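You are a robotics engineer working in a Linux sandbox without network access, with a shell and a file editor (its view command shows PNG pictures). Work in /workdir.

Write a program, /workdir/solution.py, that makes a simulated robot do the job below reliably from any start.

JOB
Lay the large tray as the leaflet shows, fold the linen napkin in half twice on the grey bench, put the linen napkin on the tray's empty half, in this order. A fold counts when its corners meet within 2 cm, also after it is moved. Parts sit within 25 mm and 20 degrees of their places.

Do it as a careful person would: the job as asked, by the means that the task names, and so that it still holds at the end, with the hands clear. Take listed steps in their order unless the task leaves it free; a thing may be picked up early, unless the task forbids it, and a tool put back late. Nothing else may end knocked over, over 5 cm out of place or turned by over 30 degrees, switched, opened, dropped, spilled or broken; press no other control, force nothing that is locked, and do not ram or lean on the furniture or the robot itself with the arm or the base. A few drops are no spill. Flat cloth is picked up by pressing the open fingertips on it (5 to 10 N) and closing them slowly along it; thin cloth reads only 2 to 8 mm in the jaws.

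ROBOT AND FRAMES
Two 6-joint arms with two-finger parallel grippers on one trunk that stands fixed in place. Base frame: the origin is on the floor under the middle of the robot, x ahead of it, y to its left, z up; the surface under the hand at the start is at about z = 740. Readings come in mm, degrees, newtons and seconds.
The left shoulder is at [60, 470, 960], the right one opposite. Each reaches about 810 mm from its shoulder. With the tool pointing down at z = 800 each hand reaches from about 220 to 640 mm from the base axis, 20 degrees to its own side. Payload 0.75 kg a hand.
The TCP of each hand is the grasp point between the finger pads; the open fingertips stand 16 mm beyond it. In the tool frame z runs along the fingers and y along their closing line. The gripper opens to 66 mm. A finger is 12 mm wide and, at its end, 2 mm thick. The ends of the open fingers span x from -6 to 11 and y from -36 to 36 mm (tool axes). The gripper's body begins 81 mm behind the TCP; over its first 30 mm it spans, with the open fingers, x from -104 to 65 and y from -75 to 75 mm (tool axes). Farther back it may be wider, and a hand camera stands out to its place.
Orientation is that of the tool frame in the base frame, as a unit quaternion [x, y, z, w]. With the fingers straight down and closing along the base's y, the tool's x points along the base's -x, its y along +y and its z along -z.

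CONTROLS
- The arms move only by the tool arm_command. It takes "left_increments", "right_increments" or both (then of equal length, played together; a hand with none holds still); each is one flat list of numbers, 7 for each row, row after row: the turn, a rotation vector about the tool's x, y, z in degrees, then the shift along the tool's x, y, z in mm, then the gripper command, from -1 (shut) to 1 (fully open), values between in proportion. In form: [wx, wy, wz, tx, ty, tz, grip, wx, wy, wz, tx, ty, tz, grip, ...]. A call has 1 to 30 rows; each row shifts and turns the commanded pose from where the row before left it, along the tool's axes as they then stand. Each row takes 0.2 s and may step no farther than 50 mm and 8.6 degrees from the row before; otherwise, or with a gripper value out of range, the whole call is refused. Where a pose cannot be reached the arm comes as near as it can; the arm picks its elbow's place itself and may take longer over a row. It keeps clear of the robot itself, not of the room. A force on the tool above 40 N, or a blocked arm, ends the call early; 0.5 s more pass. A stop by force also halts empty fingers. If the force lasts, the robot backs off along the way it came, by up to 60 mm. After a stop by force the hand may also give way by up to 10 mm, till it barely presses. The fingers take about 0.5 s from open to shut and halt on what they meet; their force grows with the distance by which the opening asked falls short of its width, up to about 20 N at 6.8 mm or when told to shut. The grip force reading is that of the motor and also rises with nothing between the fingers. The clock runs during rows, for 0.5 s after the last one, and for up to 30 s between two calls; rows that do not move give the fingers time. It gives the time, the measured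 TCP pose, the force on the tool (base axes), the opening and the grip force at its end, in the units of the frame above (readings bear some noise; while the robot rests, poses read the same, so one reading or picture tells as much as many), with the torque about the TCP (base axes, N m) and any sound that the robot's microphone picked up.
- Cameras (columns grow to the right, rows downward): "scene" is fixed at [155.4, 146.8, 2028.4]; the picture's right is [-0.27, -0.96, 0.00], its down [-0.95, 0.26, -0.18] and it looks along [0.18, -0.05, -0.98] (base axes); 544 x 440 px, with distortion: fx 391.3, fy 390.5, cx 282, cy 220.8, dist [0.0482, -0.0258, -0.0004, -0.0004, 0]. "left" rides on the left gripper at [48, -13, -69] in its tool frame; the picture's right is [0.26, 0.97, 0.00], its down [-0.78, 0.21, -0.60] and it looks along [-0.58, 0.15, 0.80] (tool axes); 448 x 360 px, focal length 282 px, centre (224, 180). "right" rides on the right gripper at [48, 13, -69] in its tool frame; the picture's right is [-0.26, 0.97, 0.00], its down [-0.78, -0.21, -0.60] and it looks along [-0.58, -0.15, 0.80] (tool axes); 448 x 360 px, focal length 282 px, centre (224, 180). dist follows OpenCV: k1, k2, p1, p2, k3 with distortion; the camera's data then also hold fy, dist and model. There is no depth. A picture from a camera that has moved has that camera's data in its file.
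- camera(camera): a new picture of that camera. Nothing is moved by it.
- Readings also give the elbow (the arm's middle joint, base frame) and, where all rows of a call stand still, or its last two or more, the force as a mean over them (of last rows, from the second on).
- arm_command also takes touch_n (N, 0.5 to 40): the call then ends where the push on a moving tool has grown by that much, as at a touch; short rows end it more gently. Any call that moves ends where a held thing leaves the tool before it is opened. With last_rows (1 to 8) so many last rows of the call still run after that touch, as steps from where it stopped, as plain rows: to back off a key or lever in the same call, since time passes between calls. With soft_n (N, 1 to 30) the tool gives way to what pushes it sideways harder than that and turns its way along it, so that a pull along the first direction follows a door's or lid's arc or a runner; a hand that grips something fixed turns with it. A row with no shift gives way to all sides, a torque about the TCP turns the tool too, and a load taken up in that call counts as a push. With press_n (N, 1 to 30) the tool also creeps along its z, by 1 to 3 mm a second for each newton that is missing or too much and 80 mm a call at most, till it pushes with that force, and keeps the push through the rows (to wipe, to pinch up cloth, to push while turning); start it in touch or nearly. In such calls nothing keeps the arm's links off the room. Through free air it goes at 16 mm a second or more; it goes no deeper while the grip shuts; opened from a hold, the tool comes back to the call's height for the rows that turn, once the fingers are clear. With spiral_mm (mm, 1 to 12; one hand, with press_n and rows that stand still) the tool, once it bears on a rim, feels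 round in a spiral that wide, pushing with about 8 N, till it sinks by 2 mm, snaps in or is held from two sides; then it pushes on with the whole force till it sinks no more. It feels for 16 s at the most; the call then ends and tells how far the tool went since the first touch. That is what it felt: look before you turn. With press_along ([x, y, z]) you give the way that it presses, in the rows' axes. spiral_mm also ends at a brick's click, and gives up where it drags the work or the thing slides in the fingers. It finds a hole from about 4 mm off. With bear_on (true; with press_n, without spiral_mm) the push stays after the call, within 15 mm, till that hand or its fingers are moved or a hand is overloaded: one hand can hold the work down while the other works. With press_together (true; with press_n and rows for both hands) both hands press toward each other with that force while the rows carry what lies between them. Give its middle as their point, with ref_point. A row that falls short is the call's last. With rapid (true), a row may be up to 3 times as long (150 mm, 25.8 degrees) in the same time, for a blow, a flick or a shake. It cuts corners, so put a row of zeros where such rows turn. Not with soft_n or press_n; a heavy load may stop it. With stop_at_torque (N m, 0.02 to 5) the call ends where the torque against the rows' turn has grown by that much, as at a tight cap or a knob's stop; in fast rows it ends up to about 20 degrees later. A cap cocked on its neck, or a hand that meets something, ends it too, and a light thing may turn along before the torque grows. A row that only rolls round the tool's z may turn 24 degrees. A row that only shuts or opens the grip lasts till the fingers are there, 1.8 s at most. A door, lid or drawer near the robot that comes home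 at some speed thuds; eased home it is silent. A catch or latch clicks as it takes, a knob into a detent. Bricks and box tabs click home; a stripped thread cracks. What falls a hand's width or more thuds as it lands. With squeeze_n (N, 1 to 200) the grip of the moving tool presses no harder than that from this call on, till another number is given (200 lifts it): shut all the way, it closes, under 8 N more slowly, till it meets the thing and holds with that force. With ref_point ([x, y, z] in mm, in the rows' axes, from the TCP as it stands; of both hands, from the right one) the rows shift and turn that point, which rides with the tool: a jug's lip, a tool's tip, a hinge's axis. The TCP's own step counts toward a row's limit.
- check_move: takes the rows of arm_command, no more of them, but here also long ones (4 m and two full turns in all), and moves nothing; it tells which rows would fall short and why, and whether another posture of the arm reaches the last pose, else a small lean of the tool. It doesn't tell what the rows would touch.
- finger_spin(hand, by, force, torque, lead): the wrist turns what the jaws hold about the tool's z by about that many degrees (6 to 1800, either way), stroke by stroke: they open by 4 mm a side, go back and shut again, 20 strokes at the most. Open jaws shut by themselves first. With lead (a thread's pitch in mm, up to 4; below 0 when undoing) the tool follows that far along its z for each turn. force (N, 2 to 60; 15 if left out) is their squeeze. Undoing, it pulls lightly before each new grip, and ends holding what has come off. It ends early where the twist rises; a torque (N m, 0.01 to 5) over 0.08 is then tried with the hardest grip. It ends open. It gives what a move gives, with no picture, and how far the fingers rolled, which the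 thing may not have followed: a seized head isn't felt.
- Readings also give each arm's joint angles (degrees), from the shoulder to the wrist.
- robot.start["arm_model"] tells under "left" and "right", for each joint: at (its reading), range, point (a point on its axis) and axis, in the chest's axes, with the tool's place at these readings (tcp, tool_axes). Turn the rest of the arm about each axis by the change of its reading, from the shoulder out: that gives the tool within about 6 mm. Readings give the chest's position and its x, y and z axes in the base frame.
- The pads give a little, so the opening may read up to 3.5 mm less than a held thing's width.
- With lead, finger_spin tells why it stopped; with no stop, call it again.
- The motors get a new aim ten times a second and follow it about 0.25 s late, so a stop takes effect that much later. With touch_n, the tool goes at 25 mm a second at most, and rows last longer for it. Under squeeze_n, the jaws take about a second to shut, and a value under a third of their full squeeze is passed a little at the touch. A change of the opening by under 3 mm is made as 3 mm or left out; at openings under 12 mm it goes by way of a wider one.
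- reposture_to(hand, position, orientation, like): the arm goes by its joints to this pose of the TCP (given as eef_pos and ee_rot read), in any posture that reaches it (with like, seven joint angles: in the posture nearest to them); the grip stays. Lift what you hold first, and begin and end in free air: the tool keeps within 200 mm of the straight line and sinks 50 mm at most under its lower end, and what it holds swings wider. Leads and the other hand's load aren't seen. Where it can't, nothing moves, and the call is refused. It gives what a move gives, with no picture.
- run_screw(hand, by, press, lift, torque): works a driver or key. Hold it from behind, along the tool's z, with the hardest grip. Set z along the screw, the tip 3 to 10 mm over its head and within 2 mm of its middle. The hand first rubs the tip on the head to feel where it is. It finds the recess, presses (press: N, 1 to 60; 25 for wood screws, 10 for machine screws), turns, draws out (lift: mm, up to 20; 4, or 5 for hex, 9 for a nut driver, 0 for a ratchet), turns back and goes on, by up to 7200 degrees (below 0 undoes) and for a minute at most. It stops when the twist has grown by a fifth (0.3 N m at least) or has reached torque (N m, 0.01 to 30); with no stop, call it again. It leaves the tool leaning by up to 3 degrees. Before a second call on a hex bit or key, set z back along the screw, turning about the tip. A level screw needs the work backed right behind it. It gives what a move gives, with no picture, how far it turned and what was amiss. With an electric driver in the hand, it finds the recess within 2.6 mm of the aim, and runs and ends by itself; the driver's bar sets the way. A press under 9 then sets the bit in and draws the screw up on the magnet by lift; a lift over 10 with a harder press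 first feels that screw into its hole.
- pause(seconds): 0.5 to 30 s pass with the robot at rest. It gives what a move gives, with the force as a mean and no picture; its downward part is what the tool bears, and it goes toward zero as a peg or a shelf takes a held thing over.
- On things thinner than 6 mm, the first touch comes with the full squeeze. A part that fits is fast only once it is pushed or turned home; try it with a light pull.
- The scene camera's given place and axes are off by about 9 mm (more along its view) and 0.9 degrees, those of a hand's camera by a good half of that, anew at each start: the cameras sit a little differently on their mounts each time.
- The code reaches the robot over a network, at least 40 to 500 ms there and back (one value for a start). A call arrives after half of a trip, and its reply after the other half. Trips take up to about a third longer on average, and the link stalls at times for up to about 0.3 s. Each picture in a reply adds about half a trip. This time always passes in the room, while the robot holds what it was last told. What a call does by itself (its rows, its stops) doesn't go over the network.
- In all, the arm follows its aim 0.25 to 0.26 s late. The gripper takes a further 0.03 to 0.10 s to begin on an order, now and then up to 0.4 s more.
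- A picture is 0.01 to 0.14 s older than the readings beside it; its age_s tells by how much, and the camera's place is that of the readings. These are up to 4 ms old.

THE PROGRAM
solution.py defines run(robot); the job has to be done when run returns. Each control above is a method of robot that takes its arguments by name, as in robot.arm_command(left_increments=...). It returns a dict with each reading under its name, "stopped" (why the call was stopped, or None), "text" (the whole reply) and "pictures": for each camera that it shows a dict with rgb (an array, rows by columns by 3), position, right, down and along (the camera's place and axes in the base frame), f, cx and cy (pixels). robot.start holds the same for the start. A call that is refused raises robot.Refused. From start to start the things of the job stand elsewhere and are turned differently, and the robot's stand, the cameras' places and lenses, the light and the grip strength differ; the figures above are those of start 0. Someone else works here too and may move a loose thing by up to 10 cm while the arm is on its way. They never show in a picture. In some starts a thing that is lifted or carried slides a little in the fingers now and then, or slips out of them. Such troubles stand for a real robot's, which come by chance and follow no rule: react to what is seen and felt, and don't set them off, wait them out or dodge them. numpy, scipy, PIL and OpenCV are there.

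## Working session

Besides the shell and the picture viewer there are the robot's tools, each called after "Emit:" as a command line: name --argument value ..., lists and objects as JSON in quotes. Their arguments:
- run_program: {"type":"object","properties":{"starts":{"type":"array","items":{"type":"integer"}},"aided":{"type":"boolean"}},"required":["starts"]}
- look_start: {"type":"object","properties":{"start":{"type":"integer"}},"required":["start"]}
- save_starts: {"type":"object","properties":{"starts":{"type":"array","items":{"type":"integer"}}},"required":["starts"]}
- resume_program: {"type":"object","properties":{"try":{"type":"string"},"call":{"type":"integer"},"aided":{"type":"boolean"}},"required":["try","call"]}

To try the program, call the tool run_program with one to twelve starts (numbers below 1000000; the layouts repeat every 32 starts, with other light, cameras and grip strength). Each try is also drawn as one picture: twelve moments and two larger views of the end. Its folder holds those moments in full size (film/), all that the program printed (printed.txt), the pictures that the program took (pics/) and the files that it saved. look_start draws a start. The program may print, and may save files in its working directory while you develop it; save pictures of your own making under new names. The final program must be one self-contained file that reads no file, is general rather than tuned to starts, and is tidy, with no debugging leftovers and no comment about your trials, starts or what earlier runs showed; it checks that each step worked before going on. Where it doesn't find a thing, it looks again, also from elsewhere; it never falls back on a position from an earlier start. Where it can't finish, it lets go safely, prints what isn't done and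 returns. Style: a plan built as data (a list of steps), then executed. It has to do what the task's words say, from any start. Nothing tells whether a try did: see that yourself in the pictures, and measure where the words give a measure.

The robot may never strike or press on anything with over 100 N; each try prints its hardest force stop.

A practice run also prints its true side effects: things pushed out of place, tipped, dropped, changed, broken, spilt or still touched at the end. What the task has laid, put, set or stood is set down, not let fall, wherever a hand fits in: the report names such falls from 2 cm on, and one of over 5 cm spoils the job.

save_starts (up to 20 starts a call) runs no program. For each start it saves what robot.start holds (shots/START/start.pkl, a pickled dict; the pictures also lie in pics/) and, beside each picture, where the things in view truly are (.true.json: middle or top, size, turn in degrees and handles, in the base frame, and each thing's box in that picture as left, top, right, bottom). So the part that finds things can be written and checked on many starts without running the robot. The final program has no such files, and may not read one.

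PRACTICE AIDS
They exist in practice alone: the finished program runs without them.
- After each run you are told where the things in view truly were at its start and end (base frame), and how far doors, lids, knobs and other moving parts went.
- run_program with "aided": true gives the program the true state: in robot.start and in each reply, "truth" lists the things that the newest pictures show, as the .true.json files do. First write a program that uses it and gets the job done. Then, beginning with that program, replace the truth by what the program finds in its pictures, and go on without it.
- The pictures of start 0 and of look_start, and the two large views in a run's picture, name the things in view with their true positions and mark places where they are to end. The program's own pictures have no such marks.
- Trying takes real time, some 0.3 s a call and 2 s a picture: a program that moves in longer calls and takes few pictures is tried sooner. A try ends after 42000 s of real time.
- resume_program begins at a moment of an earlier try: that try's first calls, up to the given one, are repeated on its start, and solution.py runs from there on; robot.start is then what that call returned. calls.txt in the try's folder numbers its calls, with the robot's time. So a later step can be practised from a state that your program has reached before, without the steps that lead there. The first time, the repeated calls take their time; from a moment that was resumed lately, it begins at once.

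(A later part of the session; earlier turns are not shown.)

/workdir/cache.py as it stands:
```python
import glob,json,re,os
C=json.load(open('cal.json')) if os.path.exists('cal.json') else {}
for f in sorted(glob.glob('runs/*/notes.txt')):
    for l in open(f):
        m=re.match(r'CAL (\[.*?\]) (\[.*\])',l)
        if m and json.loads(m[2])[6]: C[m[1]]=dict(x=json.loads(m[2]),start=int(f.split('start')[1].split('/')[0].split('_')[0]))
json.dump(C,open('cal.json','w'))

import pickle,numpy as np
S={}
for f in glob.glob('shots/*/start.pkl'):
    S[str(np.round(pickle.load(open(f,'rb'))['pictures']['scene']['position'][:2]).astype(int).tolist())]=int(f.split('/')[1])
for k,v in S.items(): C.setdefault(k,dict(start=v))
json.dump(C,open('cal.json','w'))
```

```bash
cd /workdir; cat src/b_see.py src/c_cal.py
```

```text
def grid(centre, reach, cell, z):
    xs, ys = (np.arange(-r, r + cell / 2, cell) + c for c, r in zip(centre[:2], np.broadcast_to(reach, 2)))
    return np.stack([*np.meshgrid(xs, ys, indexing="ij"), np.full((len(xs), len(ys)), z)], -1)


def bench_grey(view):
    """The colour that the bare bench has in this view."""
    seen = sample(view.rgb, view.project(grid((560, 0), (300, 500), 8.0, BENCH_Z))).reshape(-1, 3)
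    seen = seen[np.isfinite(seen[:, 0])]
    seen = seen[(seen.max(1) < 1.45 * seen.min(1)) & (seen.min(1) > 55)]
    return np.percentile(seen, 35, axis=0)


def square(centre, yaw, side=NAPKIN_SIDE):
    return centre + polar(yaw + vec(45, 135, 225, 315)) * side / np.sqrt(2)


def match(evidence, points, outline, yaws, ring=20.0):
    """Place and turn at which the evidence best fills an outline and leaves a ring around it empty."""
    cell = points[1, 0, 0] - points[0, 0, 0]
    half = int((np.linalg.norm(outline[:, :2], axis=1).max() + ring) / cell) + 2
    best = -np.inf, None, None
    for yaw in yaws:
        inside = np.zeros((2 * half + 1,) * 2, np.uint8)
        cv2.fillPoly(inside, [np.int32(((outline @ turn(Z * yaw).T)[:, 1::-1] / cell + half) * 16)], 1, shift=4)
        around = (ndimage.distance_transform_edt(1 - inside) * cell <= ring) & (inside == 0)
        kernel = (inside / inside.sum() - around / around.sum()) / 2
        score = cv2.filter2D(evidence.astype(np.float32), -1, kernel.astype(np.float32), borderType=cv2.BORDER_CONSTANT)
        index = np.unravel_index(score.argmax(), score.shape)
        if score[index] > best[0]:
            best = score[index], points[index], yaw
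    return best


def along(corners, count):
    """Points on the sides of a polygon, and the directions that lead out of it there."""
    ends = np.roll(corners, -1, axis=0)
    t = np.linspace(0.04, 0.96, count)[:, None, None]
    points = (corners * (1 - t) + ends * t).transpose(1, 0, 2).reshape(-1, 3)
    return points, np.repeat(unit(ends - corners), count, axis=0)


def find_edges(view, image, points, tangents, reach, least):
    """Looks across a counter-clockwise outline for where the image falls off most steeply toward the outside."""
    pixels = view.project(points)
    ahead = unit(view.project(points + tangents) - pixels + 1e-9)
    normals = np.stack([-ahead[:, 1], ahead[:, 0]], 1)
    offsets = np.arange(-reach - 1, reach + 1.01, 0.25)
    profile = sample(image, pixels[:, None] + offsets[:, None] * normals[:, None])
    fall = np.nan_to_num(profile[:, :-8] - profile[:, 8:])
    peak = fall.argmax(1)
    good = (fall.max(1) > least) & (peak > 0) & (peak < fall.shape[1] - 1)
    return pixels + offsets[4:-4][peak, None] * normals, normals, good


def whiteness(view, stripe=11):
    """Brightness relative to the bench; NaN where the dark robot hides the view."""
    level = cv2.GaussianBlur((view.rgb / bench_grey(view)).mean(2), (0, 0), 0.7)
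    level = cv2.morphologyEx(level, cv2.MORPH_CLOSE, cv2.getStructuringElement(cv2.MORPH_ELLIPSE, (stripe, stripe)))
    level[ndimage.binary_dilation(level < 0.55, iterations=2)] = np.nan
    return level


def napkin_edges(view, centre=(480, 0), reach=(330, 560)):
    """Finds the napkin lying open. Returns its middle, its turn and its edges in the picture, or None."""
    level = whiteness(view)
    points = grid(centre, np.add(reach, 220), 5.0, BENCH_Z)
    evidence = np.nan_to_num(np.clip((sample(level, view.project(points)) - 1.22) / 0.12, -1, 1))
    score, middle, yaw = match(evidence, points, square(np.zeros(3), 0), range(-45, 45, 3))
    if score < 0.4:
        return None
    outline, tangents = along(square(middle, yaw), 30)
    change = np.zeros(6)
    pixel = view.lens[0, 0] / np.linalg.norm(view.origin - middle)
    for reach in (max(4, 22 * pixel), max(3, 8 * pixel), 2):
        edges, normals, good = find_edges(view.shifted(change), np.minimum(level, 1.5), outline, tangents, reach, 0.1)

        def misfit(x):
            return np.r_[((view.shifted(x).project(outline) - edges) * normals).sum(1)[good], x[:3] / 30, x[3:] / 4]
        change = least_squares(misfit, change, loss="soft_l1", f_scale=0.4).x
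    good &= np.abs(((view.shifted(change).project(outline) - edges) * normals).sum(1)) < 1
    if np.sort(good.reshape(4, -1).sum(1))[1] < 6 or good.sum() < 45:
        return None
    return dict(middle=middle, yaw=yaw, edges=edges, normals=normals, good=good, score=score)


def park_pose(arm):
    return vec(300, arm.shoulder[1], 1040), tool(0)


def viewpoint(arm, target, distance, yaw, pitch, roll=0.0, row=-0.15):
    """A pose from which the hand's camera has the target in the open part of its picture."""
    toward = heading(target - arm.shoulder)
    for lean in range(0, 50, 5):
        axes = turn(-np.cross(Z, polar(toward)) * lean) @ tool(yaw, pitch, roll)
        sight = axes @ unit(arm.mount[1] @ vec(0, row, 1))
        position = target - sight * distance - axes @ arm.mount[0]
        if arm.slack(position, axes) > 6:
            return position, axes
    return None


def fit_calibration(rig, sightings, middle, yaw):
    """Joint offsets, camera mounts and the scene camera's place, from pictures of the napkin lying still."""
    spread = np.r_[np.tile([0.7, 0.3, 0.3, 2.5, 1.5, 3, 5, 5, 5, 0.4, 0.4, 0.4], 2), 6, 6, 10, 0.6, 0.6, 0.6]

    def misfits(x):
        result = []
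        for arm, view, q, found in sightings:
            if arm is None:
                view = view.shifted(x[24:30])
            else:
                view = arm.calibrated(view, q, x[:12] if arm is rig.left else x[12:24])
            quarter = round((found["yaw"] - yaw) / 90) * 90
            outline = along(square(middle + vec(x[30], x[31], 0.5), yaw + x[32] + quarter), 30)[0]
            result.append(((view.project(outline) - found["edges"]) * found["normals"]).sum(1)[found["good"]])
        return result

    x = least_squares(lambda x: np.concatenate([*misfits(x), x[:30] / spread]), np.zeros(33), loss="soft_l1").x
    return x, [np.sqrt(np.mean(m ** 2)) for m in misfits(x)]


def calibrate(rig, hint=(480, 0), reach=(330, 560)):
    rig.follow({arm: [park_pose(arm)] for arm in rig.arms})
    scene = rig.picture("scene")
    found = napkin_edges(scene, hint, reach)
    middle, yaw = found["middle"], found["yaw"]
    sightings = [(None, scene, None, found)]
    for arm in rig.arms:
        toward = heading(middle - arm.shoulder)
        for swing, pitch, roll in ((0, 28, 0), (60, 0, 0), (0, 0, 0), (-60, 0, 0)):
            pose = viewpoint(arm, middle, 400, toward + swing * arm.side, pitch, roll)
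            if pose is None:
                continue
            rig.move(arm, *pose, rest=4)
            view = rig.picture(arm.name)
            found = napkin_edges(view, middle, 60)
            if found:
                sightings.append((arm, view, arm.angles, found))
        rig.move(arm, *park_pose(arm))
    x, misfit = fit_calibration(rig, sightings, middle, yaw)
    rig.left.errors, rig.right.errors, rig.scene_error = x[:12], x[12:24], x[24:30]
    note("calibration", x, np.round(misfit, 2).tolist())
    return middle + vec(x[30], x[31], 0), yaw + x[32]
```

```bash
cd /workdir; cat src/d_cloth.py src/y_dev.py lib2.py mk.sh nt.sh vw.py
```

```text
def tip_pose(point, axes):
    """The tool pose that puts the fingertips' lowest corners on cloth lying at the point."""
    corner = np.clip(axes[..., 2, :1] * -60, -6, 6)
    return point - axes[..., 0] * corner - axes[..., 2] * (TIP + 1.5), axes


def ease(arm, position, axes, blocks, opening=66.0):
    """How comfortably a pose is reached, in degrees of slack or thirds of millimetres of spare room."""
    return np.minimum(arm.slack(position, axes), (clearance(position, axes, blocks, opening) - 8) / 3)


def bar_pose(arm, centre, angle, half, pitch, lean=0.0):
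    """A hand's pose at its end of a line that both hands hold; the line runs from the right hand toward angle."""
    axes = spin(polar(angle), lean) @ tool(angle + 90 + 90 * arm.side, pitch)
    return tip_pose(centre + polar(angle) * half * arm.side, axes)


def pitches_for(half):
    """The pitches at which a hand stays on its own side of the line's middle."""
    pitches = np.arange(-6.0, 49, 6)
    inward = hull(*tip_pose(np.zeros(3), tool(0, pitches)))[..., 0].max(-1)
    return pitches[inward < half - 8]


def pinch(rig, poses, opening, force=9.0, rock=None):
    """Presses the open fingertips on the cloth and closes them slowly along it."""
    arms = list(poses)
    for arm, (position, axes) in poses.items():
        arm.grip = opening / 33 - 1
        poses[arm] = position, spin(np.cross(Z, polar(heading(position - arm.shoulder))), PRESS_FLEX) @ axes
    for height, step in ((35, 20), (12, 8), (4, 5), (-3, 5)):
        rig.follow({arm: [(p + Z * height, axes)] for arm, (p, axes) in poses.items()}, step=step, touching=height < 0)
    down = np.mean([-axes[2] for _, axes in poses.values()], axis=0)
    rig.jaws(arms, *[opening] * 4, *np.arange(opening - 4, 12, -4), 0, press_n=force, press_along=[float(v) for v in unit(down)])
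    for arm in arms:
        note("pinch", arm.name, "level", round(np.degrees(arm.pose[1][2, 1]) * np.sign(arm.pose[1][:, 1] @ (arm.pose[0] - arm.shoulder)), 2), "slide", arm.pose[0] - poses[arm][0], "w", arm.width, rig.reply["stopped"])
    return [arm for arm in arms if arm.width > 0.8]


PRESS_FLEX = 1.7
HANG, RUN_OUT, SWEEP = 135.0, 150.0, 25.0


def best_pitch(arm, keys, half, blocks):
    """For each candidate, the pitch at which a hand takes all of its key poses best, and how well it does."""
    pitches = pitches_for(half)
    worst = np.min([ease(arm, *bar_pose(arm, centre[..., None, :], angle[..., None], half, pitches, lean[..., None]), blocks, 20)
                    for centre, angle, lean in keys], axis=0)
    return pitches[(np.minimum(worst, ENOUGH) - np.abs(pitches - 12) / 50).argmax(-1)], worst.max(-1)


ENOUGH = 5.0


def plan_lay(rig, centre, angle, half, blocks, front, prospect, HANG=135.0, RUN_OUT=150.0, SWEEP=25.0):
    """Where and how to lay down what hangs from both hands: the fold's middle, its heading, the lean and the pitches."""
    xs, ys, angles, leans = np.meshgrid(np.arange(300, 560, 20.0), np.arange(-200, 300, 25.0), angle + np.arange(-75, 76, 15),
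                                        vec(-30, -20, 20, 30))
    ends, angles, leans = np.stack([xs, ys, np.full_like(xs, BENCH_Z)], -1).reshape(-1, 3), angles.ravel(), leans.ravel()
    ahead = polar(angles - 90 * np.sign(leans))
    area = np.stack([ends + ahead * forward + polar(angles) * side * (half + 20)
                     for forward in np.linspace(-RUN_OUT, SWEEP, 4) for side in np.linspace(-1, 1, 7)], 1)
    free = np.min([area[..., 0] - front] + [block.beside(area) for block in blocks], axis=(0, 2)) > 10
    cost = np.abs(angles - angle) / 100 + gap(ends - ahead * 70, centre) / 300 + (30 - np.abs(leans)) / 8
    keys = [(ends - ahead * RUN_OUT + Z * HANG, angles, leans / 4), (ends + ahead * SWEEP + Z * 5, angles, leans)]
    for arm in rig.arms:
        free &= np.min([arm.slack(*bar_pose(arm, c[:, None], a[:, None], half, pitches_for(half), lean[:, None]))
                        for c, a, lean in keys], axis=0).max(-1) > 1
    index = np.flatnonzero(free)
    if not len(index):
        raise Trouble("there is no room to lay the napkin down")
    pitches, eases = zip(*[best_pitch(arm, [[k[index] for k in key] for key in keys], half, blocks) for arm in rig.arms])
    next_ease, next_cost = prospect(ends[index], angles[index], ahead[index])
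    worst = np.min([*eases, next_ease], axis=0)
    best = np.argmax(np.minimum(worst, ENOUGH) - cost[index] - next_cost)
    note("plan", len(index), ends[index[best]], angles[index[best]], leans[index[best]], [p[best] for p in pitches], "ease", np.array([e[best] for e in (*eases, next_ease)]))
    if worst[best] < 0:
        raise Trouble("the hands cannot lay the napkin down anywhere")
    return ends[index[best]], angles[index[best]], leans[index[best]], dict(zip(rig.arms, (p[best] for p in pitches)))


def tilted(arm, point, yaw, tilt):
    """Axes with the fingers down at this yaw, then swung by tilt away from the arm's shoulder."""
    return spin(np.cross(polar(heading(point - arm.shoulder)), Z), tilt) @ tool(yaw)


def slide_paths(rig, centre, spots, ends, rotation, blocks):
    """Poses for two fingertips that press on flat cloth at their spots, turn it and bring its middle to one of the ends."""
    t = np.linspace(0, 1, 7)[:, None, None, None]
    yaws, tilts = (v.ravel() for v in np.meshgrid(np.arange(0, 360, 30.0), vec(0, 12, 24, 36)))
    options = {}
    for arm, spot in spots.items():
        outward = (spin(Z, rotation * t[..., 0]) @ (spot - centre))
        points = centre + (ends[:, None] - centre) * t + outward
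        positions, axes = tip_pose(points, tilted(arm, points, yaws + rotation * t[..., 0], tilts))
        room = ((hull(positions, axes, 0) - (points - outward)[..., None, :]) * unit(outward)[..., None, :]).sum(-1).min(-1)
        eases = np.minimum(ease(arm, positions, axes, blocks, 0), (room - 8) / 3).min(0)
        q = arm.joints(positions, axes)
        eases[np.abs(np.diff(q, axis=0)).max((0, 3)) > 90] = -99
        best = np.argmax(np.minimum(eases, ENOUGH) - tilts / 30 - np.abs(q[0, ..., 5] - arm.angles[5]) / 200, -1)
        index = np.arange(len(ends))
        options[arm] = positions[:, index, best], axes[:, index, best], eases[index, best]
    return options


def slide(rig, paths, depth):
    for arm in paths:
        arm.grip = -1.0
    rig.travel({arm: (path[0][0] + Z * 70, path[0][1]) for arm, path in paths.items()})
    for height, step in ((12, 20), (-depth, 5)):
        rig.follow({arm: [(path[0][0] + Z * height, path[0][1])] for arm, path in paths.items()}, step=step, touching=height < 0)
    rig.follow({arm: [(p - Z * depth, r) for p, r in path] for arm, path in paths.items()}, step=12, touching=True)
    note("slid", [(arm.pose[0] - path[-1][0], arm.force) for arm, path in paths.items()], rig.reply["stopped"])
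    rig.follow({arm: [(arm.pose[0] + Z * 70, arm.pose[1])] for arm in paths}, step=15)


import pickle, traceback
np.set_printoptions(precision=1, suppress=True, linewidth=220)
LOG = []; NOTES = []; TAG = ['']
def note(*a):
    NOTES.append(' '.join(str(round(x, 2)) if isinstance(x, float) else str(x) for x in a))
def thing(truth, name):
    return next((t for t in truth or [] if t['name'] == name), None)
def _picture(self, name):
    r = self.robot.camera(camera=name); pic = r['pictures'][name]; self.truth = r.get('truth')
    LOG.append(dict(tag=TAG[0], cam=name, pic=pic, truth=self.truth, scene_error=self.scene_error.copy(), arms={a.name: copy.deepcopy(a.__dict__) for a in self.arms}))
    note('pic', len(LOG) - 1, name, TAG[0])
    return View(pic)
Rig.picture = _picture
def snap(rig, tag, *cams):
    TAG[0] = tag
    for c in cams: rig.picture(c)
    TAG[0] = ''
def show(rig, tag, *arms):
    for a in arms:
        note(f"{tag} {a.name[0]} t={rig.reply['time_s']} pos {a.pose[0]} lag {a.aim[0] - a.reading[0]} {turn_of(a.aim[1] @ a.reading[1].T)} F {a.force} w {a.width} g {rig.reply[a.name + '_finger_force']} stop {rig.reply['stopped']}")
def dev(main):
    def run(robot):
        try: main(robot)
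        except Exception: NOTES.append(traceback.format_exc()); print('CRASH', traceback.format_exc()[-300:])
        pickle.dump(LOG, open('log.pkl', 'wb')); open('notes.txt', 'w').write('\n'.join(NOTES) + '\n')
    return run
def key(robot): return str(np.round(robot.start['pictures']['scene']['position'][:2]).astype(int).tolist())
CAL = __CAL__
def setup(robot, fresh=False):
    rig = Rig(robot); k = key(robot)
    if 'x' in CAL.get(k, {}) and not fresh:
        x = np.array(CAL[k]['x']); rig.left.errors, rig.right.errors, rig.scene_error = x[:12], x[12:24], x[24:30]
        rig.truth = robot.start.get('truth'); rig.start_no = CAL[k]['start']
    else:
        calibrate(rig, thing(robot.start['truth'], 'linen napkin')['centre'][:2], 40); rig.start_no = CAL.get(k, {}).get('start', -1)
        note('CAL', k, [round(float(v), 3) for v in np.r_[rig.left.errors, rig.right.errors, rig.scene_error]])
    return rig
def cloth(rig, tag=''):
    t = thing(rig.truth, 'linen napkin')
    if t:
        c = np.array(t['own_corners']); note('  napkin', tag, c.astype(int).tolist(), t['top_z'], t['lies_open'], np.array(t['corners'])[:, :2].astype(int).tolist()); return c
STATE = __STATE__
def resumed(robot):
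    import base64
    s = pickle.loads(base64.b64decode(STATE)); rig = Rig.__new__(Rig); rig.robot = robot
    for n in ('left', 'right'):
        a = Arm.__new__(Arm); a.__dict__.update(s['arms'][n]); setattr(rig, n, a); a.settle()
    rig.arms = rig.left, rig.right; rig.scene_error = s['scene_error']; rig.truth = s['truth']; rig.start_no = -1
    return rig
A = np.array
def outline(rig): return np.array(thing(rig.truth, 'linen napkin')['corners'])
def view(rig, tag, c):
    rig.left.grip = rig.right.grip = 1
    rig.travel({a: viewpoint(a, at_height(c, 740) + Y * a.side * 30, 280, heading(c - a.shoulder), 5) for a in rig.arms}, rest=2); snap(rig, tag, 'left', 'right')
    return cloth(rig, tag)
def fold(rig, tag, c0, a0, half, prospect, opening, blocks, front, force=9, sweep_z=5, sweep=None, loose=14):
    ridge = opening / 2 + 6; hang = 140 - ridge + 16; run_out = hang + 15; sweep = sweep or ridge + 5
    c1, a1, lean, P1 = plan_lay(rig, c0, a0, half, blocks, front, prospect, hang, run_out, sweep)
    d = polar(a1 - 90 * np.sign(lean)); top = c1 - d * run_out + Z * hang
    P0 = {a: best_pitch(a, [(c0, A(a0), A(0.))], half, blocks) for a in rig.arms}
    note(tag, 'pitches', A(list(P0.values())).ravel())
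    if min(p[1] for p in P0.values()) < 0: raise Trouble('pinch')
    rig.travel({a: bar_pose(a, c0 + Z * 90, a0, max(half + 30, 130), P0[a][0]) for a in rig.arms})
    held = pinch(rig, {a: bar_pose(a, c0, a0, half, P0[a][0]) for a in rig.arms}, opening, force)
    snap(rig, tag + 'shut', 'left', 'right')
    cloth(rig, 'pinched')
    def at(c, angle, l, t): return {a: bar_pose(a, c, angle, half - 2, P0[a][0] + (P1[a] - P0[a][0]) * t, l) for a in rig.arms}
    def go(keys, **o): return rig.follow({a: [k[a] for k in keys] for a in rig.arms}, **o)
    go([at(c0 + Z * 25, a0, 0, 0)], step=10); note('lifted', [a.pose[0] - at(c0 + Z * 25, a0, 0, 0)[a][0] for a in rig.arms])
    if min(a.width for a in rig.arms) < 0.8: raise Trouble('lost %s' % [a.width for a in rig.arms])
    ts = np.linspace(0, 1, 5)[1:]
    go([at(c0 + Z * 25 + (top - c0 - Z * 25) * t, a0 + (a1 - a0) * t, lean / 4 * t, t) for t in ts], step=18, rest=3)
    snap(rig, tag + 'hang', 'right'); note([a.width for a in rig.arms], rig.reply['stopped']); cloth(rig, 'hang')
    go([at(top + d * 35 - Z * 20, a1, lean / 3, 1), at(c1 - d * 8 + Z * 10, a1, lean, 1), at(c1 + Z * 5, a1, lean, 1)], step=14)
    note([(a.width, a.pose[0] - at(c1 + Z * 5, a1, lean, 1)[a][0]) for a in rig.arms], rig.reply['stopped']); snap(rig, tag + 'laid', 'right'); cloth(rig, 'laid')
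    rig.jaws(rig.arms, loose); go([at(c1 + d * sweep + Z * sweep_z, a1, lean, 1), at(c1 + d * sweep + Z * 80, a1, lean / 2, 1)], step=10)
    return view(rig, tag + 'end', c1 - d * 50), d, a1
def strip_line(rig, c, in_spine, in_free):
    o = outline(rig); centre = at_height(o.mean(0), 741)
    e = np.roll(o, -1, 0) - o; angle = wrap(heading(e[np.argmax(np.linalg.norm(e, axis=1))]), 180); d = polar(angle - 90)
    spine = np.sort((o - centre) @ d)[2:].mean(); free = np.sort((c - centre) @ d)[2:].mean(); along_ = polar(angle); centre = centre + along_ * ((c.mean(0) - centre) @ along_)
    P, Q = centre + d * (spine - in_spine), centre + d * (free + in_free)
    return (P + Q) / 2, heading(Q - P), gap(P, Q) / 2
def spread(c): return round(np.linalg.norm(c[:, None] - c, axis=2).max())
B1 = [Block(vec(440, -415, 0), 0, (266, 381), 756, 70), Block(vec(337, 254, 0), 0, (153, 153), 761, 76), Block(vec(594, 213, 0), 0, (140, 140), 803, 70)]
def scene_blocks(rig):
    snap(rig, 'start', 'scene'); T = rig.truth
    tray = A(thing(T, 'large wooden tray')['centre']); front = tray[0] - 190
    return tray, front, [Block(tray, 0, (266, 381), 756, 70), Block(A(thing(T, 'green saucer')['centre']), 0, (153, 153), 761, 76), Block(A(thing(T, 'green cup')['centre']), 0, (140, 140), 803, 70)]
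def mism(c, d):
    o = np.argsort(c @ np.cross(Z, d)); return (c[o[0]] - c[o[1]])[:2], (c[o[2]] - c[o[3]])[:2]
def rel(rig, tag, c, origin, d):
    n = np.cross(Z, d); order = np.argsort(rig.order)
    note(tag, 'spread', spread(c), 'back', ((origin - c) @ d)[order].round().astype(int), 'side', ((c - origin) @ n)[order].round().astype(int), 'down', (origin - c)[order, 2].round().astype(int), thing(rig.truth, 'linen napkin')['lies_open'], [a.width for a in rig.arms])
#!/bin/bash
# mk.sh [exp.py] [run tag]  -> solution.py (with the rig's state at the last picture of that tag, for resume_program)
cd /workdir; python3 cache.py; cat src/[a-x]_*.py src/y_dev.py lib2.py ${1:-exp.py} > solution.py; python3 - "$2" "$3" <<'PY'
import ast,json,sys,pickle,base64
run,tag=sys.argv[1:]; state=None
if run:
    L=pickle.load(open(f'runs/{run}/log.pkl','rb')); k=int(tag) if tag.isdigit() else [i for i,l in enumerate(L) if l['tag']==tag][-1]
    calls=[l.split()[0] for l in open(f'runs/{run}/calls.txt') if l.strip().endswith('camera')]
    print('resume at call',calls[k-len(L)]); state=base64.b64encode(pickle.dumps({n:v for n,v in L[k].items() if n!='pic'})).decode()
s=open('solution.py').read().replace('__CAL__',repr(json.load(open('cal.json')))).replace('__STATE__',repr(state)); ast.parse(s); open('solution.py','w').write(s)
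PY
#!/bin/bash
cd /workdir; n=$(ls runs/*/notes.txt | sort | tail -1 | cut -d/ -f2 | cut -c1-3)
for d in runs/${n}_*; do echo "== $d"; grep -v '^pic' $d/notes.txt | grep -E "${2:-.}" | grep -vE "${1:-^$}" | cut -c1-${3:-230}; done
# vw.py run|- starts|- cols scale sel...   sel: index, a:b, tag or tag/cam-letter
from dv import *
run,starts,cols,sc,*sel=sys.argv[1:]; ims=[]
for s,L in logs(None if run=='-' else run):
    if starts!='-' and s not in starts.split(','): continue
    idx=[]
    for q in sel or [':']:
        if ':' in q: a,b=q.split(':'); idx+=list(range(len(L)))[int(a) if a else None:int(b) if b else None]
        elif q.lstrip('-').isdigit(): idx.append(int(q)%len(L))
        else:
            t,c=(q.split('/')+[''])[:2]; idx+=[i for i,l in enumerate(L) if l['tag'].startswith(t) and l['cam'].startswith(c)]
    ims+=[tile(L[i],float(sc),f'{s}:{i}') for i in sorted(set(idx))]
sheet(ims,int(cols),'tmp/a.png')
```

```bash
cd /workdir; ./mk.sh
```

```text
(no output)
```

Emit:
run_program --starts '[5,37,69,101,11,43,9,41,1,33,65,97]' --aided true

```text
start 5: the program ran to its end; ended at 173 s after 75 calls; force stops 1, the hardest at 40 N; side effects: none; picture: runs/021_start5/film.png
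truly, at the start (base frame, mm): green saucer middle [366.0, 334.0, 751.0], turned 16.0 degrees; green cup middle [634.0, 200.0, 771.0], turned 46.0 degrees; sugar sachet middle [581.0, -113.0, 781.0], turned -66.0 degrees; linen napkin middle [400.0, 0.0, 740.0], its own corners [[255.0, 135.0, 740.0], [265.0, -145.0, 740.0], [545.0, -135.0, 740.0], [535.0, 145.0, 740.0]], 100% lying open; grey bench top [560.0, -100.0, 740.0], turned -90.0 degrees; tray's empty half top [390.0, -282.0, 748.0], turned -90.0 degrees; large wooden tray middle [390.0, -365.0, 748.0], turned -90.0 degrees; microwave timer dial middle [550.0, 877.0, 1007.0], turned to 0.0 degrees (shut 0.0, open 300.0); sugar holder middle [581.0, -113.0, 752.0], turned -66.0 degrees
truly, at the end (base frame, mm): green saucer middle [366.0, 334.0, 751.0], turned 16.0 degrees; green cup middle [634.0, 200.0, 771.0], turned 46.0 degrees; sugar sachet middle [581.0, -113.0, 781.0], turned -66.0 degrees; linen napkin middle [404.0, -310.0, 755.0], its own corners [[331.0, -253.0, 757.0], [378.0, -296.0, 761.0], [323.0, -375.0, 756.0], [337.0, -237.0, 753.0]], 24% lying open; grey bench top [560.0, -100.0, 740.0], turned -90.0 degrees; tray's empty half top [390.0, -282.0, 748.0], turned -90.0 degrees; large wooden tray middle [390.0, -365.0, 748.0], turned -90.0 degrees; sugar holder middle [581.0, -113.0, 752.0], turned -66.0 degrees
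truly, parts that move: microwave timer dial turns from 0 (shut) to 300 (open) degrees: 0 at the start, 0 to 0 on the way, 0 at the end

start 37: the program ran to its end; ended at 154 s after 75 calls; force stops 0; side effects: none; picture: runs/021_start37/film.png
truly, at the start (base frame, mm): green saucer middle [366.0, 334.0, 751.0], turned 16.0 degrees; green cup middle [634.0, 200.0, 771.0], turned 46.0 degrees; sugar sachet middle [581.0, -113.0, 781.0], turned -66.0 degrees; linen napkin middle [400.0, 0.0, 740.0], its own corners [[255.0, 135.0, 740.0], [265.0, -145.0, 740.0], [545.0, -135.0, 740.0], [535.0, 145.0, 740.0]], 100% lying open; grey bench top [560.0, -100.0, 740.0], turned -90.0 degrees; tray's empty half top [390.0, -282.0, 748.0], turned -90.0 degrees; large wooden tray middle [390.0, -365.0, 748.0], turned -90.0 degrees; sugar holder middle [581.0, -113.0, 752.0], turned -66.0 degrees
truly, at the end (base frame, mm): green saucer middle [366.0, 334.0, 751.0], turned 16.0 degrees; green cup middle [634.0, 200.0, 771.0], turned 46.0 degrees; sugar sachet middle [581.0, -113.0, 781.0], turned -66.0 degrees; linen napkin middle [405.0, -290.0, 754.0], its own corners [[344.0, -195.0, 748.0], [382.0, -257.0, 767.0], [326.0, -355.0, 751.0], [356.0, -196.0, 748.0]], 27% lying open; grey bench top [560.0, -100.0, 740.0], turned -90.0 degrees; tray's empty half top [390.0, -282.0, 748.0], turned -90.0 degrees; large wooden tray middle [390.0, -365.0, 748.0], turned -90.0 degrees; sugar holder middle [581.0, -113.0, 752.0], turned -66.0 degrees

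start 69: the program ran to its end; ended at 74 s after 31 calls; force stops 0; side effects: linen napkin is still touched; picture: runs/021_start69/film.png
truly, at the start (base frame, mm): green saucer middle [366.0, 334.0, 751.0], turned 16.0 degrees; green cup middle [634.0, 200.0, 771.0], turned 46.0 degrees; sugar sachet middle [581.0, -113.0, 781.0], turned -66.0 degrees; linen napkin middle [400.0, 0.0, 740.0], its own corners [[255.0, 135.0, 740.0], [265.0, -145.0, 740.0], [545.0, -135.0, 740.0], [535.0, 145.0, 740.0]], 100% lying open; grey bench top [560.0, -100.0, 740.0], turned -90.0 degrees; tray's empty half top [390.0, -282.0, 748.0], turned -90.0 degrees; large wooden tray middle [390.0, -365.0, 748.0], turned -90.0 degrees; sugar holder middle [581.0, -113.0, 752.0], turned -66.0 degrees; leaflet middle [785.0, -352.0, 873.0], turned -93.0 degrees
truly, at the end (base frame, mm): green saucer middle [366.0, 334.0, 751.0], turned 16.0 degrees; green cup middle [634.0, 200.0, 771.0], turned 46.0 degrees; sugar sachet middle [581.0, -113.0, 781.0], turned -66.0 degrees; linen napkin middle [395.0, 7.0, 744.0], its own corners [[267.0, 141.0, 740.0], [281.0, -139.0, 740.0], [528.0, -123.0, 740.0], [504.0, 156.0, 740.0]], 89% lying open; grey bench top [560.0, -100.0, 740.0], turned -90.0 degrees; tray's empty half top [390.0, -282.0, 748.0], turned -90.0 degrees; sugar holder middle [581.0, -113.0, 752.0], turned -66.0 degrees; large wooden tray middle [390.0, -365.0, 748.0], turned -90.0 degrees; leaflet middle [785.0, -352.0, 873.0], turned -93.0 degrees
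CRASH ^^^^^^^^^^^^^^^^^^^^^^^
  File "solution.py", line 671, in fold
    if min(a.width for a in rig.arms) < 0.8: raise Trouble('lost %s' % [a.width for a in rig.arms])
                                             ^^^^^^^^^^^^^^^^^^^^^^^^^^^^^^^^^^^^^^^^^^^^^^^^^^^^^^
<run_path>.Trouble: lost [1.0, 0.0]

start 101: the program ran to its end; ended at 145 s after 75 calls; force stops 1, the hardest at 40 N; side effects: none; picture: runs/021_start101/film.png
truly, at the start (base frame, mm): green saucer middle [366.0, 333.0, 751.0], turned 16.0 degrees; green cup middle [634.0, 200.0, 771.0], turned 46.0 degrees; sugar sachet middle [580.0, -113.0, 781.0], turned -66.0 degrees; linen napkin middle [400.0, 0.0, 740.0], its own corners [[255.0, 135.0, 740.0], [265.0, -145.0, 740.0], [545.0, -135.0, 740.0], [535.0, 145.0, 740.0]], 100% lying open; grey bench top [560.0, -100.0, 740.0], turned -90.0 degrees; tray's empty half top [390.0, -282.0, 748.0], turned -90.0 degrees; microwave timer dial middle [550.0, 876.0, 1007.0], turned to 0.0 degrees (shut 0.0, open 300.0); sugar holder middle [580.0, -113.0, 752.0], turned -66.0 degrees; large wooden tray middle [390.0, -365.0, 748.0], turned -90.0 degrees
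truly, at the end (base frame, mm): green saucer middle [366.0, 333.0, 751.0], turned 16.0 degrees; green cup middle [634.0, 200.0, 771.0], turned 46.0 degrees; sugar sachet middle [580.0, -113.0, 781.0], turned -66.0 degrees; linen napkin middle [383.0, -204.0, 750.0], its own corners [[308.0, -76.0, 740.0], [342.0, -338.0, 779.0], [325.0, -332.0, 768.0], [325.0, -61.0, 740.0]], 45% lying open; grey bench top [560.0, -100.0, 740.0], turned -90.0 degrees; tray's empty half top [390.0, -282.0, 748.0], turned -90.0 degrees; large wooden tray middle [390.0, -365.0, 748.0], turned -90.0 degrees; sugar holder middle [580.0, -113.0, 752.0], turned -66.0 degrees
truly, parts that move: microwave timer dial turns from 0 (shut) to 300 (open) degrees: 0 at the start, 0 to 0 on the way, 0 at the end

start 11: the program ran to its end; ended at 67 s after 31 calls; force stops 0; side effects: linen napkin is still touched; picture: runs/021_start11/film.png
truly, at the start (base frame, mm): green saucer middle [400.0, 396.0, 751.0], turned -84.0 degrees; green cup middle [582.0, 274.0, 771.0], turned -81.0 degrees; sugar sachet middle [566.0, -218.0, 781.0], turned -94.0 degrees; linen napkin middle [386.0, 16.0, 740.0], its own corners [[239.0, 148.0, 740.0], [254.0, -131.0, 740.0], [533.0, -116.0, 740.0], [518.0, 163.0, 740.0]], 100% lying open; grey bench top [560.0, -100.0, 740.0], turned -90.0 degrees; tray's empty half top [390.0, -282.0, 748.0], turned -90.0 degrees; sugar holder middle [566.0, -218.0, 752.0], turned -94.0 degrees; large wooden tray middle [390.0, -365.0, 748.0], turned -90.0 degrees; leaflet middle [733.0, -239.0, 873.0], turned -95.0 degrees
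truly, at the end (base frame, mm): green saucer middle [400.0, 396.0, 751.0], turned -84.0 degrees; green cup middle [582.0, 274.0, 771.0], turned -81.0 degrees; sugar sachet middle [566.0, -218.0, 781.0], turned -94.0 degrees; linen napkin middle [383.0, 28.0, 745.0], its own corners [[263.0, 168.0, 740.0], [263.0, -113.0, 740.0], [513.0, -106.0, 740.0], [489.0, 173.0, 740.0]], 87% lying open; grey bench top [560.0, -100.0, 740.0], turned -90.0 degrees; sugar holder middle [566.0, -218.0, 752.0], turned -94.0 degrees; large wooden tray middle [390.0, -365.0, 748.0], turned -90.0 degrees; leaflet middle [733.0, -239.0, 873.0], turned -95.0 degrees
CRASH ^^^^^^^^^^^^^^^^^^^^^^^
  File "solution.py", line 671, in fold
    if min(a.width for a in rig.arms) < 0.8: raise Trouble('lost %s' % [a.width for a in rig.arms])
                                             ^^^^^^^^^^^^^^^^^^^^^^^^^^^^^^^^^^^^^^^^^^^^^^^^^^^^^^
<run_path>.Trouble: lost [1.5, 0.0]

start 43: the program ran to its end; ended at 142 s after 75 calls; force stops 0; side effects: none; picture: runs/021_start43/film.png
truly, at the start (base frame, mm): green saucer middle [400.0, 396.0, 751.0], turned -84.0 degrees; green cup middle [582.0, 274.0, 771.0], turned -81.0 degrees; sugar sachet middle [566.0, -218.0, 781.0], turned -94.0 degrees; linen napkin middle [386.0, 16.0, 740.0], its own corners [[239.0, 148.0, 740.0], [254.0, -131.0, 740.0], [533.0, -116.0, 740.0], [518.0, 163.0, 740.0]], 100% lying open; grey bench top [560.0, -100.0, 740.0], turned -90.0 degrees; tray's empty half top [390.0, -282.0, 748.0], turned -90.0 degrees; sugar holder middle [566.0, -218.0, 752.0], turned -94.0 degrees; large wooden tray middle [390.0, -365.0, 748.0], turned -90.0 degrees; leaflet middle [733.0, -239.0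, 873.0], turned -95.0 degrees
truly, at the end (base frame, mm): green saucer middle [400.0, 396.0, 751.0], turned -84.0 degrees; green cup middle [582.0, 274.0, 771.0], turned -81.0 degrees; sugar sachet middle [566.0, -218.0, 781.0], turned -94.0 degrees; linen napkin middle [385.0, -211.0, 750.0], its own corners [[310.0, -78.0, 743.0], [340.0, -350.0, 748.0], [347.0, -354.0, 749.0], [315.0, -81.0, 742.0]], 41% lying open; grey bench top [560.0, -100.0, 740.0], turned -90.0 degrees; tray's empty half top [390.0, -282.0, 748.0], turned -90.0 degrees; large wooden tray middle [390.0, -365.0, 748.0], turned -90.0 degrees; sugar holder middle [566.0, -218.0, 752.0], turned -94.0 degrees; leaflet middle [733.0, -239.0, 873.0], turned -95.0 degrees

start 9: the program ran to its end; ended at 164 s after 75 calls; force stops 1, the hardest at 40 N; side effects: none; picture: runs/021_start9/film.png
truly, at the start (base frame, mm): green saucer middle [356.0, 323.0, 751.0], turned -86.0 degrees; green cup middle [665.0, 180.0, 771.0], turned -74.0 degrees; sugar sachet middle [629.0, -223.0, 781.0], turned -75.0 degrees; linen napkin middle [442.0, 42.0, 740.0], its own corners [[290.0, 168.0, 740.0], [316.0, -110.0, 740.0], [594.0, -84.0, 740.0], [568.0, 194.0, 740.0]], 100% lying open; grey bench top [610.0, -50.0, 740.0], turned -90.0 degrees; tray's empty half top [440.0, -232.0, 748.0], turned -90.0 degrees
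truly, at the end (base frame, mm): green saucer middle [356.0, 323.0, 751.0], turned -86.0 degrees; green cup middle [665.0, 180.0, 771.0], turned -74.0 degrees; sugar sachet middle [629.0, -223.0, 781.0], turned -75.0 degrees; linen napkin middle [439.0, -154.0, 749.0], its own corners [[369.0, -21.0, 741.0], [391.0, -296.0, 758.0], [385.0, -297.0, 759.0], [363.0, -22.0, 740.0]], 45% lying open; grey bench top [610.0, -50.0, 740.0], turned -90.0 degrees; tray's empty half top [440.0, -232.0, 748.0], turned -90.0 degrees; large wooden tray middle [440.0, -315.0, 748.0], turned -90.0 degrees; sugar holder middle [629.0, -223.0, 752.0], turned -75.0 degrees

start 41: the program ran to its end; ended at 156 s after 75 calls; force stops 0; side effects: none; picture: runs/021_start41/film.png
truly, at the start (base frame, mm): green saucer middle [356.0, 323.0, 751.0], turned -86.0 degrees; green cup middle [665.0, 180.0, 771.0], turned -74.0 degrees; sugar sachet middle [629.0, -222.0, 781.0], turned -75.0 degrees; linen napkin middle [442.0, 42.0, 740.0], its own corners [[290.0, 169.0, 740.0], [316.0, -110.0, 740.0], [594.0, -84.0, 740.0], [568.0, 195.0, 740.0]], 100% lying open; grey bench top [610.0, -50.0, 740.0], turned -90.0 degrees; tray's empty half top [440.0, -232.0, 748.0], turned -90.0 degrees; microwave timer dial middle [600.0, 927.0, 1007.0], turned to 0.0 degrees (shut 0.0, open 300.0); brass finial middle [400.0, -1040.0, 775.0], turned -90.0 degrees; brass finial middle [450.0, -1040.0, 775.0], turned -90.0 degrees; dark post middle [450.0, -1090.0, 830.0], turned -90.0 degrees
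truly, at the end (base frame, mm): green saucer middle [356.0, 323.0, 751.0], turned -86.0 degrees; green cup middle [665.0, 180.0, 771.0], turned -74.0 degrees; sugar sachet middle [629.0, -222.0, 781.0], turned -75.0 degrees; linen napkin middle [428.0, -170.0, 751.0], its own corners [[352.0, -40.0, 741.0], [395.0, -308.0, 761.0], [395.0, -314.0, 762.0], [341.0, -49.0, 740.0]], 42% lying open; grey bench top [610.0, -50.0, 740.0], turned -90.0 degrees; tray's empty half top [440.0, -232.0, 748.0], turned -90.0 degrees; large wooden tray middle [440.0, -315.0, 748.0], turned -90.0 degrees; sugar holder middle [629.0, -222.0, 752.0], turned -75.0 degrees
truly, parts that move: microwave timer dial turns from 0 (shut) to 300 (open) degrees: 0 at the start, 0 to 0 on the way, 0 at the end

start 1: the program ran to its end; ended at 110 s after 54 calls; force stops 0; side effects: none; picture: runs/021_start1/film.png
truly, at the start (base frame, mm): green saucer middle [337.0, 254.0, 751.0], turned -117.0 degrees; green cup middle [594.0, 213.0, 771.0], turned 32.0 degrees; sugar sachet middle [635.0, -357.0, 781.0], turned -95.0 degrees; linen napkin middle [450.0, -50.0, 740.0], its own corners [[305.0, 85.0, 740.0], [315.0, -195.0, 740.0], [595.0, -185.0, 740.0], [585.0, 95.0, 740.0]], 100% lying open; grey bench top [610.0, -150.0, 740.0], turned -90.0 degrees; tray's empty half top [440.0, -332.0, 748.0], turned -90.0 degrees; microwave timer dial middle [600.0, 827.0, 1007.0], turned to 0.0 degrees (shut 0.0, open 300.0); microwave power dial middle [600.0, 827.0, 1104.0], turned to 180.0 degrees (shut 0.0, open 180.0); large wooden tray middle [440.0, -415.0, 748.0], turned -90.0 degrees; sugar holder middle [635.0, -357.0, 752.0], turned -95.0 degrees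; leaflet middle [806.0, -377.0, 873.0], turned -96.0 degrees
truly, at the end (base frame, mm): green saucer middle [337.0, 254.0, 751.0], turned -117.0 degrees; green cup middle [594.0, 213.0, 771.0], turned 32.0 degrees; sugar sachet middle [635.0, -357.0, 781.0], turned -95.0 degrees; linen napkin middle [439.0, -376.0, 754.0], its own corners [[508.0, -320.0, 753.0], [494.0, -309.0, 754.0], [514.0, -331.0, 748.0], [501.0, -323.0, 753.0]], 18% lying open; grey bench top [610.0, -150.0, 740.0], turned -90.0 degrees; tray's empty half top [440.0, -332.0, 748.0], turned -90.0 degrees; large wooden tray middle [440.0, -415.0, 748.0], turned -90.0 degrees; sugar holder middle [635.0, -357.0, 752.0], turned -95.0 degrees
truly, parts that move: microwave timer dial turns from 0 (shut) to 300 (open) degrees: 0 at the start, 0 to 0 on the way, 0 at the end; microwave power dial turns from 0 (shut) to 180 (open) degrees: 180 at the start, 180 to 180 on the way, 180 at the end

start 33: the program ran to its end; ended at 99 s after 54 calls; force stops 0; side effects: none; picture: runs/021_start33/film.png
truly, at the start (base frame, mm): green saucer middle [337.0, 254.0, 751.0], turned -117.0 degrees; green cup middle [594.0, 213.0, 771.0], turned 32.0 degrees; sugar sachet middle [635.0, -357.0, 781.0], turned -95.0 degrees; linen napkin middle [450.0, -50.0, 740.0], its own corners [[305.0, 85.0, 740.0], [315.0, -195.0, 740.0], [595.0, -185.0, 740.0], [585.0, 95.0, 740.0]], 100% lying open; grey bench top [610.0, -150.0, 740.0], turned -90.0 degrees; tray's empty half top [440.0, -332.0, 748.0], turned -90.0 degrees; large wooden tray middle [440.0, -415.0, 748.0], turned -90.0 degrees; sugar holder middle [635.0, -357.0, 752.0], turned -95.0 degrees; leaflet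 middle [806.0, -377.0, 873.0], turned -96.0 degrees
truly, at the end (base frame, mm): green saucer middle [337.0, 254.0, 751.0], turned -117.0 degrees; green cup middle [594.0, 213.0, 771.0], turned 32.0 degrees; sugar sachet middle [635.0, -357.0, 781.0], turned -95.0 degrees; linen napkin middle [434.0, -347.0, 753.0], its own corners [[501.0, -282.0, 749.0], [488.0, -282.0, 749.0], [502.0, -285.0, 748.0], [509.0, -290.0, 749.0]], 22% lying open; grey bench top [610.0, -150.0, 740.0], turned -90.0 degrees; tray's empty half top [440.0, -332.0, 748.0], turned -90.0 degrees; large wooden tray middle [440.0, -415.0, 748.0], turned -90.0 degrees; sugar holder middle [635.0, -357.0, 752.0], turned -95.0 degrees

start 65: the program ran to its end; ended at 92 s after 54 calls; force stops 0; side effects: none; picture: runs/021_start65/film.png
truly, at the start (base frame, mm): green saucer middle [337.0, 254.0, 751.0], turned -117.0 degrees; green cup middle [594.0, 213.0, 771.0], turned 32.0 degrees; sugar sachet middle [635.0, -357.0, 781.0], turned -95.0 degrees; linen napkin middle [450.0, -50.0, 740.0], its own corners [[305.0, 85.0, 740.0], [315.0, -195.0, 740.0], [595.0, -185.0, 740.0], [585.0, 95.0, 740.0]], 100% lying open; grey bench top [610.0, -150.0, 740.0], turned -90.0 degrees; tray's empty half top [440.0, -332.0, 748.0], turned -90.0 degrees; large wooden tray middle [440.0, -415.0, 748.0], turned -90.0 degrees; sugar holder middle [635.0, -357.0, 752.0], turned -95.0 degrees
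truly, at the end (base frame, mm): green saucer middle [337.0, 254.0, 751.0], turned -117.0 degrees; green cup middle [594.0, 213.0, 771.0], turned 32.0 degrees; sugar sachet middle [635.0, -357.0, 781.0], turned -95.0 degrees; linen napkin middle [434.0, -339.0, 752.0], its own corners [[490.0, -262.0, 749.0], [482.0, -264.0, 748.0], [497.0, -273.0, 748.0], [489.0, -264.0, 749.0]], 23% lying open; grey bench top [610.0, -150.0, 740.0], turned -90.0 degrees; tray's empty half top [440.0, -332.0, 748.0], turned -90.0 degrees; large wooden tray middle [440.0, -415.0, 748.0], turned -90.0 degrees; sugar holder middle [635.0, -357.0, 752.0], turned -95.0 degrees

start 97: the program ran to its end; ended at 93 s after 54 calls; force stops 0; side effects: none; picture: runs/021_start97/film.png
truly, at the start (base frame, mm): green saucer middle [337.0, 254.0, 751.0], turned -117.0 degrees; green cup middle [594.0, 213.0, 771.0], turned 32.0 degrees; sugar sachet middle [635.0, -357.0, 781.0], turned -95.0 degrees; linen napkin middle [450.0, -50.0, 740.0], its own corners [[305.0, 85.0, 740.0], [315.0, -195.0, 740.0], [595.0, -185.0, 740.0], [585.0, 95.0, 740.0]], 100% lying open; grey bench top [610.0, -150.0, 740.0], turned -90.0 degrees; tray's empty half top [440.0, -332.0, 748.0], turned -90.0 degrees
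truly, at the end (base frame, mm): green saucer middle [337.0, 254.0, 751.0], turned -117.0 degrees; green cup middle [594.0, 213.0, 771.0], turned 32.0 degrees; sugar sachet middle [635.0, -357.0, 781.0], turned -95.0 degrees; linen napkin middle [437.0, -365.0, 755.0], its own corners [[506.0, -302.0, 748.0], [495.0, -302.0, 749.0], [498.0, -302.0, 749.0], [515.0, -328.0, 748.0]], 20% lying open; grey bench top [610.0, -150.0, 740.0], turned -90.0 degrees; tray's empty half top [440.0, -332.0, 748.0], turned -90.0 degrees; large wooden tray middle [440.0, -415.0, 748.0], turned -90.0 degrees; sugar holder middle [635.0, -357.0, 752.0], turned -95.0 degrees
```

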